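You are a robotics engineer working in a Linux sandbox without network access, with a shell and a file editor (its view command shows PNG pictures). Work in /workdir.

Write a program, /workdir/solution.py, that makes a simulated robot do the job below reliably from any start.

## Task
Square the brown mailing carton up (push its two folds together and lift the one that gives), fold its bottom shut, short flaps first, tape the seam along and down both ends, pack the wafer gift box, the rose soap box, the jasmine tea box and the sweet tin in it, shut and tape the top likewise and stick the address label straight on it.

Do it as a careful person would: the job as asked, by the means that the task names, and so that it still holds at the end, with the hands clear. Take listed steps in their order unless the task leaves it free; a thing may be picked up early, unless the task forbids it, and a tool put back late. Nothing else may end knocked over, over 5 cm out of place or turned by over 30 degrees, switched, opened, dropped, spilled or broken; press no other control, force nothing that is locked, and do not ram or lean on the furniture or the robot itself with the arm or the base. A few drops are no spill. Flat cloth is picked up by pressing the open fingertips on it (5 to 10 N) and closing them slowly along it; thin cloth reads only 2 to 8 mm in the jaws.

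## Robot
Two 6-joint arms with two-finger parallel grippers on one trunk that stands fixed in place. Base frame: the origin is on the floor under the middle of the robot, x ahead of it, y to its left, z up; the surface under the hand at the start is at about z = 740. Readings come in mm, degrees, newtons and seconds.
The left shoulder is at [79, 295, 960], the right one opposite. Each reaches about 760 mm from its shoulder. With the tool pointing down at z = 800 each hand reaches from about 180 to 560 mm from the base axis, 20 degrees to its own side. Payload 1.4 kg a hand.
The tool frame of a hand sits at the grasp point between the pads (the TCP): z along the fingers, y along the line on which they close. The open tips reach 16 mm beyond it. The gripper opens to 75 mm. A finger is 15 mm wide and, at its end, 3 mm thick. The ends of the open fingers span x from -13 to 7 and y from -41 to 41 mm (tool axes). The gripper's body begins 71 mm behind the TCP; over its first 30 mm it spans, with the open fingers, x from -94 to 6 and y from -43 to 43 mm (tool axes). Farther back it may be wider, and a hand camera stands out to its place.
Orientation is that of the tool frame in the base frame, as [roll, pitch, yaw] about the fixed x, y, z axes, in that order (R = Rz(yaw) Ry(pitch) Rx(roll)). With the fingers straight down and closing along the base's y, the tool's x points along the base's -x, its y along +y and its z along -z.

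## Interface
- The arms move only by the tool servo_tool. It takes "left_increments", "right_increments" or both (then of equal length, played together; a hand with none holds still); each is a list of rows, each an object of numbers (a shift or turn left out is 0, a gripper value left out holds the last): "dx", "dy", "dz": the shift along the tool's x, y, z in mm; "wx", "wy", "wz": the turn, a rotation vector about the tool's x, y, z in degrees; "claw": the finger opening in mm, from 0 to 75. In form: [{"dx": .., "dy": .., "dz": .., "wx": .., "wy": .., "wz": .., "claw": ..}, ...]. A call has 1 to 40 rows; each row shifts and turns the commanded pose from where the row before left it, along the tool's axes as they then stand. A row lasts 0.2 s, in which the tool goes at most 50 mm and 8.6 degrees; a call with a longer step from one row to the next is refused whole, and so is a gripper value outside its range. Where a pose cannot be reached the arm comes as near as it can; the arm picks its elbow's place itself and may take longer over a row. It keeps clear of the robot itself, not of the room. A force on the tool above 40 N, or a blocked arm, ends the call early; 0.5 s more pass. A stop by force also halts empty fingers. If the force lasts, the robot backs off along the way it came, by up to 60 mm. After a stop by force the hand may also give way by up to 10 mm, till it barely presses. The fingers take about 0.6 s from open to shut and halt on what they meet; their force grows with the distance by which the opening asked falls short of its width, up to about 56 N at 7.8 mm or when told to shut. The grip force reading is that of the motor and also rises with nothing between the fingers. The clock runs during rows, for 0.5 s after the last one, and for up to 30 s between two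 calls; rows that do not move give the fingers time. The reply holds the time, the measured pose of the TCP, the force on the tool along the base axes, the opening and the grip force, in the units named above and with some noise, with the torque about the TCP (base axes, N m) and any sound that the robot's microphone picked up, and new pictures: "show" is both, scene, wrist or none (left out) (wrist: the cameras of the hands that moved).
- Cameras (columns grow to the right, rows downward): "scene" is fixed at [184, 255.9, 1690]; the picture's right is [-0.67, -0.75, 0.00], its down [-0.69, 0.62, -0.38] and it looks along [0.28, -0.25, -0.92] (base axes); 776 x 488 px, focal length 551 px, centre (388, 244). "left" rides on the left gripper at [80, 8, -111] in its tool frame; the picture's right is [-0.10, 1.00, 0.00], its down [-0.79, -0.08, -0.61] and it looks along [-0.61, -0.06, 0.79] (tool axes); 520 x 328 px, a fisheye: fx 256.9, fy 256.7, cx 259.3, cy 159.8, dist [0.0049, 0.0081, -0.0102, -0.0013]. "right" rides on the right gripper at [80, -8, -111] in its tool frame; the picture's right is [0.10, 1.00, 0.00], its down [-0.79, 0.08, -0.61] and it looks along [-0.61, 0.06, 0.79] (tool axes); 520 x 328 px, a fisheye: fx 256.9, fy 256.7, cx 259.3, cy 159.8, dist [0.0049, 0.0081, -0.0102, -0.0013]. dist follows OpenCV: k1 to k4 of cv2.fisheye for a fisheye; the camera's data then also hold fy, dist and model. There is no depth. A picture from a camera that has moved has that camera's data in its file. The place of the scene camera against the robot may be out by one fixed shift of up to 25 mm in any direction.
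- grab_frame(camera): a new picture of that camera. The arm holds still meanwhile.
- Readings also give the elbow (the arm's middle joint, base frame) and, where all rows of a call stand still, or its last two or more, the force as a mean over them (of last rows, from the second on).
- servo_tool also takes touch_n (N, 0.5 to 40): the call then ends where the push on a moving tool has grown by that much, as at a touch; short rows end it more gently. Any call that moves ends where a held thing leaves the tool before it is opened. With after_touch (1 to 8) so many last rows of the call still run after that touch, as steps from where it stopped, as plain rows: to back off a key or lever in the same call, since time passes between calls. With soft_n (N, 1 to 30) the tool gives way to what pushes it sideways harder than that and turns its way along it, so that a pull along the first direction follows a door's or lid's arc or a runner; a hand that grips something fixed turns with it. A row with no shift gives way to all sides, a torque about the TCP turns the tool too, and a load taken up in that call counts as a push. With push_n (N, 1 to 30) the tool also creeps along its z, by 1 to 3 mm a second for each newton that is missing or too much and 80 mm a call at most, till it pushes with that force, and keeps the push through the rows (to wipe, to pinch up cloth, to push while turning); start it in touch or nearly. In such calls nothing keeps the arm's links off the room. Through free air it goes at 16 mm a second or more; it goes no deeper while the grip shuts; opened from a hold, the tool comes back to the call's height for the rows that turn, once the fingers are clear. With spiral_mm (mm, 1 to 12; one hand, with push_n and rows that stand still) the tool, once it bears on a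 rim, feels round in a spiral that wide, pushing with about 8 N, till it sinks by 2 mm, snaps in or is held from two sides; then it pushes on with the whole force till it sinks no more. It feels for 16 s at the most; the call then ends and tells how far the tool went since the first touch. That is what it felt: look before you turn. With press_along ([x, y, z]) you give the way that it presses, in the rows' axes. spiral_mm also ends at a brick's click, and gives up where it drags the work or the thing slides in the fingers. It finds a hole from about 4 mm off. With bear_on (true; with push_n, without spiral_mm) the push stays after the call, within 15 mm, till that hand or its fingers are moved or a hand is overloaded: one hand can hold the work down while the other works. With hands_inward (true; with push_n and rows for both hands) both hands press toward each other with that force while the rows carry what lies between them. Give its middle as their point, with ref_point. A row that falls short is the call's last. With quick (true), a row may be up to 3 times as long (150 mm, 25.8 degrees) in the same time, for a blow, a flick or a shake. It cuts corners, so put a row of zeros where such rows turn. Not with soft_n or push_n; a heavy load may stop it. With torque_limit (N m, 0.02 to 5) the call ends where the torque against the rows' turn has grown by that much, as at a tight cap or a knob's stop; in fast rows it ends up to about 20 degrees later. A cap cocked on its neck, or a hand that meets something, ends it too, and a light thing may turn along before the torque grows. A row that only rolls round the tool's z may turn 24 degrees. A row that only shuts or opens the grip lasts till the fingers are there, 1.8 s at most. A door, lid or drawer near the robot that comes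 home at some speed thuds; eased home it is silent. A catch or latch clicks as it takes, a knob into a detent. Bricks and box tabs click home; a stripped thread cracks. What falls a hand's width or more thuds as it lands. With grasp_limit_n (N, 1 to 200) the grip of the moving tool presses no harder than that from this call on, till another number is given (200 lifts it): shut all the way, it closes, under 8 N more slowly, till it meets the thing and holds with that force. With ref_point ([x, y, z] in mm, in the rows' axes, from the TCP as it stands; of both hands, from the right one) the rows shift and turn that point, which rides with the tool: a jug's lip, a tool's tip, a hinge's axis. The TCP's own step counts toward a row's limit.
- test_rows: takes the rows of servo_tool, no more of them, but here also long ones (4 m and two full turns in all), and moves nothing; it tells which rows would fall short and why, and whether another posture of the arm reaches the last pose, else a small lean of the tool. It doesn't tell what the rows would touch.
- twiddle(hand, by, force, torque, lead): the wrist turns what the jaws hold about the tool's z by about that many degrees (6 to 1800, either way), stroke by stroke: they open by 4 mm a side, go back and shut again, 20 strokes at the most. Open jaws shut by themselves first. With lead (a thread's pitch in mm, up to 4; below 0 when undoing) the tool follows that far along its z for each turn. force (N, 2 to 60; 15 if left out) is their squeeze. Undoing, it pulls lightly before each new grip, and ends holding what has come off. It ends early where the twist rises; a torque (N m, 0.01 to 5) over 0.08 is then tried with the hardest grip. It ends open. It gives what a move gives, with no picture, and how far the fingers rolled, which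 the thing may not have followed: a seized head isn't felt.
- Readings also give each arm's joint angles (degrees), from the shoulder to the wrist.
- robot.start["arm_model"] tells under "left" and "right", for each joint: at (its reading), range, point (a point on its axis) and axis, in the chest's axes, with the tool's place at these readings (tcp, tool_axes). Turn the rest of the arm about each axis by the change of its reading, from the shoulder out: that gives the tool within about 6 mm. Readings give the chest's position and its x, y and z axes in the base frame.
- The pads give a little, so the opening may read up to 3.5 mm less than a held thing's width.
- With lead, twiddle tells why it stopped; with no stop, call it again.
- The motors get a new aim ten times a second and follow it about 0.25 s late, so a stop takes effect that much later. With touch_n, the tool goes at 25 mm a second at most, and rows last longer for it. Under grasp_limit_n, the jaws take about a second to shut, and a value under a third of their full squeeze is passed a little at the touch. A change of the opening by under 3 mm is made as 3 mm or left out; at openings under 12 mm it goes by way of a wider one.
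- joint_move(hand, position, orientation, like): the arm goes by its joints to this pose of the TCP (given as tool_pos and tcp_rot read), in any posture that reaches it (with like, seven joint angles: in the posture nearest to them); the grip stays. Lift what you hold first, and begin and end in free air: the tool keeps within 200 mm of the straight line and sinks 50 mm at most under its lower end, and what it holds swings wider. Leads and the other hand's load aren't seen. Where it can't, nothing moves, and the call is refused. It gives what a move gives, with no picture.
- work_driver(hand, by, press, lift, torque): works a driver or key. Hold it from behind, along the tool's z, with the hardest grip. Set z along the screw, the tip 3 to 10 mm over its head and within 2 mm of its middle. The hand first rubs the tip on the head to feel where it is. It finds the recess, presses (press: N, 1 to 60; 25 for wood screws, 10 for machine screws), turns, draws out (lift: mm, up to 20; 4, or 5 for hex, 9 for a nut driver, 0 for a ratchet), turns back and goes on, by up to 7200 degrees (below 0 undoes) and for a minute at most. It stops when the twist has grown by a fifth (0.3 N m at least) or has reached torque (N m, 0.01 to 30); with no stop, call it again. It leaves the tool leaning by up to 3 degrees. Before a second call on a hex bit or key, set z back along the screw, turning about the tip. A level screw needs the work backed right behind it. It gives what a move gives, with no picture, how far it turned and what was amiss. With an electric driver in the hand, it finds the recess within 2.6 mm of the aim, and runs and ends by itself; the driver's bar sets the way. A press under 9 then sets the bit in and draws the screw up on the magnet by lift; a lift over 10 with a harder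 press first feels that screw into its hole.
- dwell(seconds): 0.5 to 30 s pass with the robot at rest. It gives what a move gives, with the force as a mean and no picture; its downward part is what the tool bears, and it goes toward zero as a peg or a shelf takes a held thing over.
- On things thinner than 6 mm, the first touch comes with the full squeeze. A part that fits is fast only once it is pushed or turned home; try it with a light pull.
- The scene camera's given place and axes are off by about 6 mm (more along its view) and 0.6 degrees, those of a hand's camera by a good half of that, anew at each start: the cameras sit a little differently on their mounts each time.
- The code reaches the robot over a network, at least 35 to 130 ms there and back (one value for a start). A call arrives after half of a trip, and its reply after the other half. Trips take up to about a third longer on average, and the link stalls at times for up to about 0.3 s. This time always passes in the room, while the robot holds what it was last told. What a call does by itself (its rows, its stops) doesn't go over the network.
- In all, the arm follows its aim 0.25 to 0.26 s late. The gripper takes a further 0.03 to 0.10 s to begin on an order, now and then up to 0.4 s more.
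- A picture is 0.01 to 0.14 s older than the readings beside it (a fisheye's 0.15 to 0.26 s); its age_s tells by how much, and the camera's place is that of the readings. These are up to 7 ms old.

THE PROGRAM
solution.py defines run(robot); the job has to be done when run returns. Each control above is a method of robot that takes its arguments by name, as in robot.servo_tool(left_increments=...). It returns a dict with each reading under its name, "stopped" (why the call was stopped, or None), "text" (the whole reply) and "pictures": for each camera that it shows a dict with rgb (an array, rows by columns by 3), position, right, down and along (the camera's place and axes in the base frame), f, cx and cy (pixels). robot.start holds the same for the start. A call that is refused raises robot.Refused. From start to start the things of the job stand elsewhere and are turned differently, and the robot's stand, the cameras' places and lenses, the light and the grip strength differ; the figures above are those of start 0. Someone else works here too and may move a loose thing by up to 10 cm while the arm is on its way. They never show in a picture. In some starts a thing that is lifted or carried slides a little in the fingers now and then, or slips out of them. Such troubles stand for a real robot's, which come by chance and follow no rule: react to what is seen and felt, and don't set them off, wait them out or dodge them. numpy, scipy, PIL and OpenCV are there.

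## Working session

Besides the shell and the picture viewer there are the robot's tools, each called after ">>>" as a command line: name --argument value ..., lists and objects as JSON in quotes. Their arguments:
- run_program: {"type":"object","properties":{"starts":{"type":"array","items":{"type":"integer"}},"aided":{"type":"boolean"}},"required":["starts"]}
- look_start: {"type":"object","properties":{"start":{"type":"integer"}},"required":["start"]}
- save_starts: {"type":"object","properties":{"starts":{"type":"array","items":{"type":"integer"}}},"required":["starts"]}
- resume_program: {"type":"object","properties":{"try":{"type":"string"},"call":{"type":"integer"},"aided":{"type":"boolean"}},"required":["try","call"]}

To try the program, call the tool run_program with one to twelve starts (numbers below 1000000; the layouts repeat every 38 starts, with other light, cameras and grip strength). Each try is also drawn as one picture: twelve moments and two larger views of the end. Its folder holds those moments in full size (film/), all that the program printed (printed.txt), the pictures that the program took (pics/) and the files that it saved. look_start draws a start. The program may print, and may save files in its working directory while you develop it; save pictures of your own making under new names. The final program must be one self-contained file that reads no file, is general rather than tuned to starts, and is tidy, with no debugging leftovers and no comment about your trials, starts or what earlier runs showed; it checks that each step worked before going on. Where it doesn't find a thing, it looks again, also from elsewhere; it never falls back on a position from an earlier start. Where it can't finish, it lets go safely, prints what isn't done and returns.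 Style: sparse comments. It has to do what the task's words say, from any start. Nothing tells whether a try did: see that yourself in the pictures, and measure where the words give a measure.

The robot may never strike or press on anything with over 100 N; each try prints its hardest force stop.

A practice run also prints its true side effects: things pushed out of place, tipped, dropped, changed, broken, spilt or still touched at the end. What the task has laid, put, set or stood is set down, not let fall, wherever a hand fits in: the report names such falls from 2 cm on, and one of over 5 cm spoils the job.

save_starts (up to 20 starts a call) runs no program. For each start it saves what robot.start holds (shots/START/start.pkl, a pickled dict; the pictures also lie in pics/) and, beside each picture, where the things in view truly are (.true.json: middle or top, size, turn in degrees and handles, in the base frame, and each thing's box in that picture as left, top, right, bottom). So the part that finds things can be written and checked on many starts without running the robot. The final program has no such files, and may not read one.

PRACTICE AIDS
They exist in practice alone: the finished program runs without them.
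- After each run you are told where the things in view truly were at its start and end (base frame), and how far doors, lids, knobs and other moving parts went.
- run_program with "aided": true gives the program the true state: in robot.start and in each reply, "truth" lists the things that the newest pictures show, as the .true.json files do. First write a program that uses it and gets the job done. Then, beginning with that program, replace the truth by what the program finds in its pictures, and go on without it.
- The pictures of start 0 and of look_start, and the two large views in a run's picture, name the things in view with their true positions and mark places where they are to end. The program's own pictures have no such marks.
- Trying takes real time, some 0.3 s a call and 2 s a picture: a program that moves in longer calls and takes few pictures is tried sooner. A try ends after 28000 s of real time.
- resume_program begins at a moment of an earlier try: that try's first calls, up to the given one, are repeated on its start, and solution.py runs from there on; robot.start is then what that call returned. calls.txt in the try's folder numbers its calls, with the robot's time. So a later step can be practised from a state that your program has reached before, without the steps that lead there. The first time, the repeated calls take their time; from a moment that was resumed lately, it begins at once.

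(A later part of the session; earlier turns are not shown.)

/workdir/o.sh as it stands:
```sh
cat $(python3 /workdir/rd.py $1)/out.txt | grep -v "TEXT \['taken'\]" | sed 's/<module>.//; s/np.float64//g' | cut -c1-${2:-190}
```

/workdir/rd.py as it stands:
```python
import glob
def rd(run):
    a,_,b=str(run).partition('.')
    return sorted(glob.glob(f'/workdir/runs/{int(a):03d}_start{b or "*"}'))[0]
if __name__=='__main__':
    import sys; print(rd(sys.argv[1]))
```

```bash
cd /workdir && ./o.sh 48.35 | tail -70
```

```text
#52 fold_short/travel l t 107.6 [ 341   44 1028] e [-5 -8  7] F [-1.2  2.  -1.7] op 70.0
#53 steps/fold_short l t 108.8 [345  45 982] e [-5 -8  3] F [-0.7  0.8  0.2] op 70.0
#53 steps/fold_short r t 108.8 [ 424 -140  978] e [-2  7 -1] F [-3.  -0.8 -1.8] op 69.7
#54 steps/fold_short l t 110.5 [344  49 983] e [-7 -4  4] F [-0.6  0.7  0.3] op 2.5
#54 steps/fold_short r t 110.5 [ 426 -141  978] e [ 0  6 -1] F [-2.3 -1.1 -0.3] op 2.5
#55 steps/fold_short l t 111.7 [347  37 984] e [-6 -2  4] F [ 1.  -0.1  0.1] op 2.5
#55 steps/fold_short r t 111.7 [ 426 -153  978] e [ 1  8 -1] F [2.  1.2 2.8] op 2.5
#56 steps/fold_short l t 113.0 [352  27 982] e [-4 -5  3] F [-1.9  1.9 -1.4] op 29.4
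#56 steps/fold_short r t 113.0 [ 424 -149  978] e [ 1  5 -1] F [ 1.  -0.2  0.4] op 29.7
#57 steps/fold_short l t 121.7 [358  -2 901] e [ 21 -46  36] F [ 2.4 -4.7  8.5] op 29.1
#57 steps/fold_short r t 121.7 [ 412 -125  896] e [-8 30 18] F [-0.8  5.   8.7] op 29.1
#58 steps/fold_short l t 127.5 [358  -2 901] e [ 21 -46  36] F [ 2.  -4.9  8. ] op 29.1
#58 steps/fold_short r t 127.5 [ 412 -125  896] e [-8 30 18] F [-0.9  5.1  8.1] op 29.1
#59 steps/fold_short l t 130.2 [ 358  -17 1044] e [-5 -5  5] F [-2.6  3.6 -2.9] op 29.4
#59 steps/fold_short r t 130.2 [ 399 -107 1035] e [-2  8 -3] F [3.7 1.5 1.6] op 29.7
=== 5 fold_short ['bottom'] done at call 59
#60 park/travel l t 133.1 [286 426 983] e [-4  6 -2] F [1.2 0.  0.9] op 75.0
#61 park/travel r t 135.4 [ 290 -412  986] e [0 8 1] F [-0.1  0.2  0.2] op 75.0
    T fbf=1 ftf=1 lbf=86 lw=89 rbf=89 rtf=0 rw=89 c [346 -72 866] -69.0 90; c inside [418 -45 911] -69.0 ; red tape [ 422 -431  769] 36.0 0;
    T fbf=1 ftf=1 lbf=86 lw=89 rbf=89 rtf=0 rw=89 c [346 -72 866] -69.0 90; c inside [418 -45 911] -69.0 ; red tape [ 422 -431  769] 36.0 0;
    T fbf=1 ftf=1 lbf=86 lw=89 rbf=89 rtf=0 rw=89 c [346 -72 866] -69.0 90; c inside [418 -45 911] -69.0 ; red tape [ 422 -431  769] 36.0 0;
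   carton [(844, 0.87, 147)]
   chose fold the long flaps 9.6 0 (1, 0.0s)
#65 fold_long/travel l t 139.1 [ 476   10 1044] e [-2 -5 13] F [ 3.3 -0.6  2.5] op 50.1
#66 fold_long/travel r t 143.0 [ 357 -104 1025] e [ 0  6 -6] F [ 3.8 -1.4  1.3] op 50.1
#67 steps/fold_long l t 144.2 [478   8 999] e [-1 -7 13] F [ 2.4 -0.5  1.2] op 50.1
#67 steps/fold_long r t 144.2 [ 356 -104  986] e [-1  7 -1] F [ 0.6 -0.4  0.9] op 50.1
#68 steps/fold_long l t 145.9 [478   9 999] e [-1 -6 12] F [-0.8  0.6 -0.2] op 2.5
#68 steps/fold_long r t 145.9 [ 366 -100  987] e [-3  6 -2] F [-2.5 -0.7 -1. ] op 30.0
#69 steps/fold_long l t 150.9 [414 -15 969] e [-7 -8 17] F [ 0.9 -0.9  2.7] op 2.5
#69 steps/fold_long r t 150.9 [407 -86 935] e [ 8 22 29] F [-0.1  0.3  9.3] op 30.0
#70 steps/fold_long l t 153.6 [394 -25 951] e [ 35 -29  57] F [1.1 0.5 5.8] op 31.9
#71 steps/fold_long l t 159.4 [402 -19 940] e [ 39 -50  77] F [ 0.1 -0.1 12.1] op 31.6
#72 steps/fold_long r t 161.7 [ 436 -159  997] e [-4  6 -3] F [-3.6  1.5 -1.8] op 30.0
=== 6 fold_long ['bottom'] done at call 72
#73 pick/travel r t 169.4 [ 389 -473  842] e [-2  8 -3] F [ 0.7 -0.4 -0.4] op 75.0
    T bbf=90 bw=91 fbf=90 lbf=90 ltf=1 lw=88 rbf=90 rw=88 c [343 -71 866] -69.0 90; c inside [415 -44 911] -69.0 ; red tape [ 422 -431  769] 36.0 0;
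    T bbf=90 bw=91 fbf=90 lbf=90 ltf=1 lw=88 rbf=90 rw=88 c [343 -71 866] -69.0 90; c inside [415 -44 911] -69.0 ; red tape [ 422 -431  769] 36.0 0;
   gun [(166, 0.81, 40)]
#76 take_gun/pick r t 170.8 [ 392 -478  811] e [-1  6 -1] F [-0.8  0.2  0.4] op 56.0
#77 pick/settle r t 172.3 [ 392 -478  770] e [-1  6  0] F [-0.6  0.3  0.6] op 56.0
#78 pick/settle r t 173.3 [ 389 -477  766] e [-2  7 -1] F [ 2.  -0.4 -0.3] op 56.0
#79 pick/grip r t 174.9 [ 390 -477  766] e [-2  7 -1] F [-0.5  0.7  0.4] op 21.8
#80 take_gun/pick r t 176.6 [ 391 -477  826] e [-2  6 -4] F [ 2.2 -1.5 -6.7] op 21.8
#81 tack/travel r t 182.6 [ 464 -151 1172] e [2 7 2] F [-2.8 -1.6 -6.9] op 21.8
    T bbf=90 bw=91 fbf=90 lbf=90 ltf=1 lw=88 rbf=90 rw=88 c [343 -71 866] -69.0 90; c inside [415 -44 911] -69.0 ; red tape [ 466 -171 1118] -63.0 90;
    T bbf=90 bw=91 fbf=90 ftf=3 lbf=90 ltf=1 lw=88 rbf=90 c [343 -71 866] -69.0 90; c inside [415 -44 911] -69.0 ; red tape [ 466 -171 1118] -63.0 90;
    T bbf=90 bw=91 fbf=90 ftf=3 lbf=90 ltf=1 lw=88 rbf=90 c [343 -71 866] -69.0 90; c inside [415 -44 911] -69.0 ; red tape [ 466 -171 1118] -63.0 90;
#85 tack/roll r t 186.3 [ 460 -151 1126] e [17 15 57] F [ 1.  -0.3  4.2] op 21.8
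  TEXT ['heard: rip']
    T bbf=90 bw=91 fbf=90 ftf=1 lbf=90 ltf=1 lw=88 rbf=90 c [346 -70 866] -69.0 90; c inside [417 -43 911] -69.0 ; red tape [ 463 -171 1074] -73.0 90;
#87 tack/roll r t 188.9 [ 435  -89 1127] e [17 10 58] F [-1.1 -1.7  3.4] op 21.8
  TEXT ['heard: rip, rip']
#88 cut/roll r t 192.1 [ 500 -239 1027] e [ 9  1 38] F [ 0.  -1.5  4.6] op 21.8
#89 cut/roll r t 194.3 [ 463 -146 1165] e [3 8 2] F [-1.8 -1.  -6.1] op 21.8
Traceback (most recent call last):
  File "solution.py", line 1659, in run
    try: main(j)
         ~~~~^^^
  File "solution.py", line 1693, in main
    steps(j,13)
    ~~~~~^^^^^^
  File "solution.py", line 1691, in steps
    f(*a); j.done=i+1; mark('%d %s %s done'%(i,f.__name__,a))
    ~^^^^
  File "solution.py", line 1446, in tack
    raise Trouble("the tape did not take")
<run_path>.Trouble: the tape did not take

=== end at call 89
```

```bash
cd /workdir; wc -l src/*.py
```

```text
  158 src/arms.py
  206 src/base.py
  135 src/bench.py
  210 src/cam.py
  284 src/carton.py
   85 src/dbg.py
  157 src/eyes.py
   24 src/job.py
  104 src/pack.py
   96 src/room.py
  101 src/shapes.py
  131 src/tape.py
   51 src/truth.py
    2 src/x.py
 1744 total
```

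```bash
cd /workdir && cat src/base.py src/room.py src/arms.py
```

```text
"""Makes up a mailing carton, packs it, tapes it and labels it."""
from itertools import product

import cv2
import numpy as np
from scipy import ndimage
from scipy.optimize import least_squares
from scipy.sparse.csgraph import dijkstra
from scipy.spatial.transform import Rotation

LEFT, RIGHT = HANDS = ("left", "right")
OTHER = {LEFT: RIGHT, RIGHT: LEFT}
SIDE = {LEFT: 1.0, RIGHT: -1.0}
UP = np.array([0.0, 0.0, 1.0])
DOWN = np.diag([-1.0, 1.0, -1.0])
TABLE = 740.0


class Trouble(Exception):
    """A step did not work out."""


class Slipped(Trouble):
    """The held thing left the fingers."""


# ---------------------------------------------------------------- geometry

def vec(*a):
    return np.array(a, float)


def norm(v):
    return np.linalg.norm(v, axis=-1)


def unit(v):
    v = np.asarray(v, float)
    return v / np.maximum(norm(v), 1e-12)[..., None]


def cos(deg):
    return np.cos(np.radians(deg))


def sin(deg):
    return np.sin(np.radians(deg))


def atan(y, x):
    return np.degrees(np.arctan2(y, x))


def wrap(a, period=360.0):
    return (a + period / 2) % period - period / 2


def spin(axis, deg):
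    i, j = (axis + 1) % 3, (axis + 2) % 3
    R = np.zeros(np.shape(deg) + (3, 3))
    R[..., axis, axis] = 1
    R[..., i, i] = R[..., j, j] = cos(deg)
    R[..., j, i] = sin(deg)
    R[..., i, j] = -R[..., j, i]
    return R


def rx(deg):
    return spin(0, deg)


def ry(deg):
    return spin(1, deg)


def rz(deg):
    return spin(2, deg)


def turned(w):
    return Rotation.from_rotvec(np.radians(w)).as_matrix()


def rotvec(R):
    return np.degrees(Rotation.from_matrix(R).as_rotvec())


def pose(p=(0, 0, 0), R=np.eye(3)):
    T = np.zeros(np.broadcast_shapes(np.shape(p)[:-1], R.shape[:-2]) + (4, 4))
    T[..., :3, :3], T[..., :3, 3], T[..., 3, 3] = R, p, 1
    return T


def inv(T):
    return np.linalg.inv(T)


def apply(T, p):
    return np.asarray(p, float) @ T[:3, :3].T + T[:3, 3]


def shifted(T, d):
    return pose(d) @ T


def raised(T, height):
    return shifted(T, UP * height)


def about(p, R):
    return pose(p, R) @ pose(-np.asarray(p, float))


def heading(T):
    return atan(T[1, 0], T[0, 0])


def placed(x, y, yaw):
    return pose((x, y, TABLE), rz(yaw))


def blend(A, B, s):
    s = np.asarray(s, float)[..., None]
    return pose(A[:3, 3] * (1 - s) + B[:3, 3] * s, A[:3, :3] @ turned(rotvec(A[:3, :3].T @ B[:3, :3]) * s))


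def apart(A, B):
    return norm(A[:3, 3] - B[:3, 3]), norm(rotvec(A[:3, :3].T @ B[:3, :3]))


def axes(z, x):
    """Tool axes with the fingers along z and the camera's side as near to x as may be."""
    z = unit(z)
    x = unit(np.asarray(x, float) - z * np.dot(x, z))
    return np.column_stack([x, np.cross(z, x), z])


def down(yaw=0.0, lean=0.0, roll=0.0):
    """Fingers down, the camera behind them as seen along yaw; the tips lean ahead and roll to the left."""
    return rz(yaw) @ ry(-lean) @ rx(roll) @ DOWN


def tips(p, R):
    """The tool pose that has the middle between the fingertips at p."""
    return pose(p, R) @ pose((2, 0, -16))


# ---------------------------------------------------------------- arm model

UPPER, FORE, WRIST = 264.0, float(np.hypot(245, 60)), 74.0
FORE_BEND = atan(60, 245)
TOOL = vec(44, 0, 166.3)
Q_LOW = vec(-147, -87, 22, -87, 3, -117)
Q_HIGH = vec(147, 117, 174, 87, 177, 117)
STIFFNESS = vec(80, 80, 80, 10, 10, 10) * 1000 * np.pi / 180


def chain(hand, q):
    """Tool pose, and the place and axis of each joint."""
    q1, q2, q3, q4, q5, q6 = np.moveaxis(np.asarray(q, float), -1, 0)
    R1 = rz(q1)
    base = vec(60, 300 * SIDE[hand], 960) + 0 * R1[..., 0]
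    shoulder = base + 20 * R1[..., 0]
    elbow = shoulder + UPPER * (R1 @ ry(q2))[..., 2]
    wrist = elbow + FORE * (R1 @ ry(q2 + q3 - FORE_BEND))[..., 2]
    R4 = R1 @ ry(q2 + q3 + q4 - 180)
    cross = wrist - WRIST * R4[..., 2]
    R = R4 @ rx(90 - q5) @ rz(-q6) @ DOWN
    places = np.stack([base, shoulder, elbow, wrist, cross, cross], -2)
    turns = np.stack([R1[..., 2], R1[..., 1], R1[..., 1], R1[..., 1], -R4[..., 0], R[..., 2]], -2)
    return pose(cross + R @ TOOL, R), places, turns


def solve(hand, T):
    """Joint angles for poses, and by how many degrees they stay inside their ranges."""
    T = np.asarray(T)
    R = T[..., :3, :3]
    x, y, z = np.moveaxis(T[..., :3, 3] - R @ TOOL - vec(60, 300 * SIDE[hand], 960), -1, 0)
    q1 = atan(y, x)
    M = rz(-q1) @ R @ DOWN
    roll = np.degrees(np.arcsin(np.clip(-M[..., 1, 2], -1, 1)))
    pitch = wrap(atan(M[..., 0, 2], M[..., 2, 2]) + 60) - 60
    r, z = np.hypot(x, y) - 20 + WRIST * sin(pitch), z + WRIST * cos(pitch)
    reach = np.hypot(r, z)
    bend = np.degrees(np.arccos(np.clip((reach ** 2 - UPPER ** 2 - FORE ** 2) / (2 * UPPER * FORE), -1, 1)))
    q2 = atan(r, z) - atan(FORE * sin(bend), UPPER + FORE * cos(bend))
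    q3 = bend + FORE_BEND
    q = np.stack([q1, q2, q3, pitch + 180 - q2 - q3, 90 - roll, -atan(M[..., 1, 0], M[..., 1, 1])], -1)
    return q, np.minimum(np.minimum(q - Q_LOW, Q_HIGH - q).min(-1), (UPPER + FORE - 3 - reach) * 0.7)


def wind_up(hand, q, force, at):
    """How far the soft joints must be led for the tool to exert a force at one of its points."""
    T, places, turns = chain(hand, q)
    point = T[..., :3, 3] + T[..., :3, :3] @ np.asarray(at, float)
    return (turns * np.cross(point[..., None, :] - places, np.asarray(force, float))).sum(-1) / STIFFNESS


def pressing(hand, T, force, at=(-2, 0, 14)):
    q = solve(hand, T)[0]
    return chain(hand, q + wind_up(hand, q, force, at))[0]


def read_pose(reply, hand):
    R = Rotation.from_euler("xyz", reply[hand + "_tcp_rot"], degrees=True).as_matrix()
    return pose(reply[hand + "_tool_pos"], R)


# ---------------------------------------------------------------- clearance

def block(T, low, high):
    low, high = vec(*low), vec(*high)
    return T @ pose((low + high) / 2), np.abs(high - low) / 2


def block_gap(solid, points):
    d = np.abs(apply(inv(solid[0]), points)) - solid[1]
    return norm(np.maximum(d, 0)) + np.minimum(d.max(-1), 0)


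def hand_balls(hand, opening):
    h, c = opening / 2, 8 * SIDE[hand]
    half = vec((-2, h + 2, 11, 5), (-5, h + 2, 0, 7), (-2, h + 4, -15, 8), (-22, h + 3, -15, 8), (-5, h + 7, -35, 11),
               (-42, h + 5, -36, 11), (-8, h + 9, -56, 15), (-75, h + 6, -58, 16), (-18, 22, -80, 23), (-72, 22, -80, 23))
    middle = vec((-44, 0, -120, 32), (-44, 0, -175, 36), (20, c, -128, 9), (55, c, -128, 9), (88, c, -123, 19))
    return np.vstack([half, half * vec(1, -1, 1, 1), middle])


def arm_balls(hand, q, on_tool):
    """Middles and radii of balls that cover an arm and what rides on its tool."""
    T, places, turns = chain(hand, q)
    shoulder, elbow, wrist, cross = (places[..., i, :] for i in (1, 2, 3, 4))
    knee = elbow + 55 * np.cross(unit(wrist - elbow), turns[..., 2, :])
    ahead = -turns[..., 4, :]
    links = [(cross + 65 * ahead, 36), (wrist + 45 * ahead, 38), (wrist, 42), (elbow, 55)]
    links += [(wrist + (knee - wrist) * s, 38) for s in (0.2, 0.4, 0.6, 0.8)]
    links += [(shoulder + (elbow - shoulder) * s, 52) for s in (0.25, 0.5, 0.75)]
    tool = np.einsum("...ij,nj->...ni", T[..., :3, :3], on_tool[:, :3]) + T[..., None, :3, 3]
    return (np.concatenate([tool, np.stack([p for p, _ in links], -2)], -2),
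            np.concatenate([on_tool[:, 3], [r for _, r in links]]))


class Room:
    """What the arms must keep clear of."""

    def __init__(self):
        self.solids = {"table": [block(pose(), (100, -1200, 500), (1500, 1200, TABLE))],
                       "robot": [block(pose(), (-300, -395, 700), (178, 395, 895)),
                                 block(pose(), (-300, -170, 700), (0, 170, 1800))]}

    def gap(self, points, radii, skip=()):
        least = np.full(points.shape[:-2], 1e3)
        for name, solids in self.solids.items():
            if name not in skip:
                for solid in solids:
                    least = np.minimum(least, (block_gap(solid, points) - radii).min(-1))
        return least


def balls_gap(a, b):
    d = norm(a[0][..., :, None, :] - b[0][..., None, :, :]) - a[1][:, None] - b[1]
    return d.min((-1, -2))


def find_route(start, goal, gap, margin):
    """Joint waypoints from start to goal that keep the margin as well as the two ends allow."""
    scale = vec(7, 7, 6, 4.5, 3.5, 2.5)
    ends = np.array([start, goal])
    given = gap(ends) - 2

    def free(q):
        needed = (given + 0.12 * norm((q[:, None] - ends) * scale)).min(1)
        return gap(q) >= np.minimum(needed, margin)

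    def linked(a, b):
        return free(np.linspace(a, b, int(norm((a - b) * scale) / 14) + 3)).all()

    if linked(start, goal):
        return [start, goal]
    rng = np.random.default_rng(0)
    for spread in (22, 35, 55):
        along = np.clip(rng.uniform(-0.3, 1.3, (500, 1)), 0, 1)
        q = start + (goal - start) * along + rng.normal(size=(500, 6)) * rng.uniform(0.15, 1, (500, 1)) * spread
        q = np.clip(q, Q_LOW + 4, Q_HIGH - 4)
        nodes = np.vstack([ends, q[free(q)][:200]])
        cost = norm((nodes[:, None] - nodes) * scale) + 15
        checked = set()
        for _ in range(500):
            length, before = dijkstra(cost, indices=0, return_predecessors=True)
            if not np.isfinite(length[1]):
                break
            way = [1]
            while way[0]:
                way.insert(0, before[way[0]])
            for i, j in zip(way, way[1:]):
                if (i, j) not in checked and not linked(nodes[i], nodes[j]):
                    cost[i, j] = cost[j, i] = 0
                    break
                checked.add((i, j))
            else:
                return list(nodes[way])
    return None


# ---------------------------------------------------------------- moving

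class Arms:
    """Turns poses into servo rows, and keeps track of what each hand was told and holds."""

    def __init__(self, robot, room):
        self.robot, self.room, self.reading = robot, room, robot.start
        self.flaws = dict.fromkeys(HANDS, (pose(), np.zeros(6)))
        self.aim = {h: self.at(h) for h in HANDS}
        self.sent = {h: read_pose(self.reading, h) for h in HANDS}
        self.load = dict.fromkeys(HANDS)

    def zero_errors(self, hand, q):
        return self.flaws[hand][1] + wind_up(hand, q, -0.9 * UP, (-40, 0, -120))

    def truly(self, hand, motors):
        return self.flaws[hand][0] @ chain(hand, motors + self.zero_errors(hand, motors))[0]

    def motors(self, hand, T):
        """The motor angles that truly give these poses, and the degrees that they have to spare."""
        q, spare = solve(hand, inv(self.flaws[hand][0]) @ T)
        q = q - self.zero_errors(hand, q)
        return q, np.minimum(spare, np.minimum(q - Q_LOW, Q_HIGH - q).min(-1))

    def at(self, hand, reading=None):
        return self.truly(hand, solve(hand, read_pose(reading or self.reading, hand))[0])

    def opening(self, hand):
        return self.reading[hand + "_opening"]

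    def force(self, hand):
        return vec(*(self.reading.get(hand + "_mean force") or self.reading[hand + "_contact_force"]))

    def balls(self, hand, q=None, opening=None, held=None):
        on_tool = hand_balls(hand, self.opening(hand) if opening is None else opening)
        held = held or self.load[hand]
        if held:
            on_tool = np.vstack([on_tool, held["balls"]])
        return arm_balls(hand, solve(hand, self.at(hand))[0] if q is None else q, on_tool)

    def ease(self, hand, poses, skip=(), opening=None, held=None, other=True):
        """How comfortably a hand can take these poses: spare degrees, or half the spare millimetres."""
        poses = np.reshape(poses, (-1, 4, 4))
        spare = self.motors(hand, poses)[1]
        if spare.min() < -15:
            return spare.min() - 50
        balls = self.balls(hand, solve(hand, poses)[0], opening, held)
        gap = self.room.gap(*balls, skip).min()
        if other:
            gap = min(gap, balls_gap(balls, self.balls(OTHER[hand])).min() - 10)
        return min(spare.min(), gap / 2)

    def ease_both(self, paths, skip=(), opening=None):
        between = balls_gap(*(self.balls(h, solve(h, paths[h])[0], opening) for h in HANDS)).min()
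        return min((between - 10) / 2, *(self.ease(h, paths[h], skip, opening, other=False) for h in HANDS))

    def command(self, hand, T):
        q = self.motors(hand, T)[0]
        if self.load[hand]:
            q = q + wind_up(hand, q, UP * self.load[hand]["weight"], self.load[hand]["middle"])
        return chain(hand, np.clip(q, Q_LOW, Q_HIGH))[0]

    def move(self, paths, speed=200, claw=None, rest=0, turn=40, **options):
        """Leads the hands together through their waypoints, at speed mm and turn degrees a second."""
        paths = {h: np.reshape(p, (-1, 4, 4)) for h, p in paths.items()}
        track = {h: [self.sent[h]] for h in paths}
        for k in range(max(map(len, paths.values()))):
            goal = {h: self.command(h, p[min(k, len(p) - 1)]) for h, p in paths.items()}
            steps = [np.divide(apart(track[h][-1], goal[h]), (speed * 0.2, turn * 0.2)) for h in paths]
            n = max(1, int(np.ceil(np.max(steps))))
            for h in paths:
                track[h] += list(blend(track[h][-1], goal[h], np.arange(1, n + 1) / n))
        for h in paths:
            track[h] += track[h][-1:] * rest
            self.aim[h] = paths[h][-1]
        claw = claw if isinstance(claw, dict) else dict.fromkeys(paths, claw)
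        for first in range(0, len(track[h]) - 1, 40):
            if not self.send({h: t[first:first + 41] for h, t in track.items()}, claw, options):
                return False
        return True

    def send(self, track, claw, options):
        rows = {}
        for h, poses in track.items():
            steps = inv(np.array(poses[:-1])) @ np.array(poses[1:])
            values = np.hstack([steps[:, :3, 3], rotvec(steps[:, :3, :3])]).tolist()
            grip = {} if claw.get(h) is None else {"claw": float(claw[h])}
            rows[h + "_increments"] = [dict(zip(("dx", "dy", "dz", "wx", "wy", "wz"), v), **grip) for v in values]
        self.reading = reply = self.robot.servo_tool(**rows, **options)
        if not reply["stopped"] and "out of reach" not in reply["text"]:
            self.sent.update({h: poses[-1] for h, poses in track.items()})
            return True
        for h in track:
            self.sent[h], self.aim[h] = read_pose(reply, h), self.at(h)
        if "touch_n" in options and "touch" in (reply["stopped"] or ""):
            return False
        for h in HANDS:
            if self.load[h] and self.opening(h) < self.load[h]["width"] / 3:
                self.load[h] = None
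                raise Slipped("something slipped out of the %s hand" % h)
        raise Trouble(reply["stopped"] or "a pose was out of reach")

    def go(self, hand, path, **options):
        return self.move({hand: path}, **options)

    def grip(self, hand, opening, **options):
        self.go(hand, self.aim[hand], claw=opening, **options)
        return self.opening(hand)

    def settle(self, hand, T, within=1.5):
        """Goes to a pose and works off what friction leaves of the way."""
        self.go(hand, T, speed=100, rest=1)
        for _ in range(2):
            miss = T[:3, 3] - self.at(hand)[:3, 3]
            if norm(miss) > within:
                self.go(hand, shifted(self.aim[hand], np.clip(miss, -8, 8)), rest=1)

    def travel(self, hand, T, skip=(), margin=22, claw=None, rest=0):
        """Goes to a pose by a way that keeps clear of everything."""
        start, goal = solve(hand, self.aim[hand])[0], solve(hand, T)[0]
        if self.motors(hand, T)[1] < -4:
            raise Trouble("the %s hand cannot reach its place" % hand)
        other = self.balls(OTHER[hand])
        opening = max(self.opening(hand), claw or 0)

        def gap(q):
            balls = self.balls(hand, q, opening)
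            return np.minimum(self.room.gap(*balls, skip), balls_gap(balls, other) - 10)

        way = find_route(start, goal, gap, margin) or find_route(start, goal, gap, margin / 3)
        if way is None:
            raise Trouble("there is no clear way for the %s hand" % hand)
        fine = chain(hand, np.vstack([np.linspace(a, b, int(np.abs(a - b).max() * 2) + 2)
                                      for a, b in zip(way, way[1:])]))[0]
        steps = inv(fine[:-1]) @ fine[1:]
        pace = (36, 7) if self.load[hand] else (44, 7.6)
        rows = np.cumsum(np.maximum(norm(steps[:, :3, 3]) / pace[0], norm(rotvec(steps[:, :3, :3])) / pace[1]))
        marks = np.searchsorted(rows, np.linspace(0, rows[-1], int(rows[-1]) + 2)[1:-1])
        self.go(hand, [*fine[marks + 1], T], speed=248, turn=42.5, claw=claw, rest=rest)
        read = read_pose(self.reading, hand)
        if not self.load[hand] and np.any(np.greater(apart(read, self.sent[hand]), (12, 5))):
            self.sent[hand] = read
            self.go(hand, T, rest=rest)


def choose(options, rate, what, enough=6):
    """The first option that rates well enough, or else the best one that will just do."""
    rated = []
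    for option in options:
        rated.append((rate(option), option))
        if rated[-1][0] >= enough:
            break
    score, option = max(rated, key=lambda pair: pair[0], default=(-99, None))
    if score < -4:
        raise Trouble("no room or reach to " + what)
    return option
```

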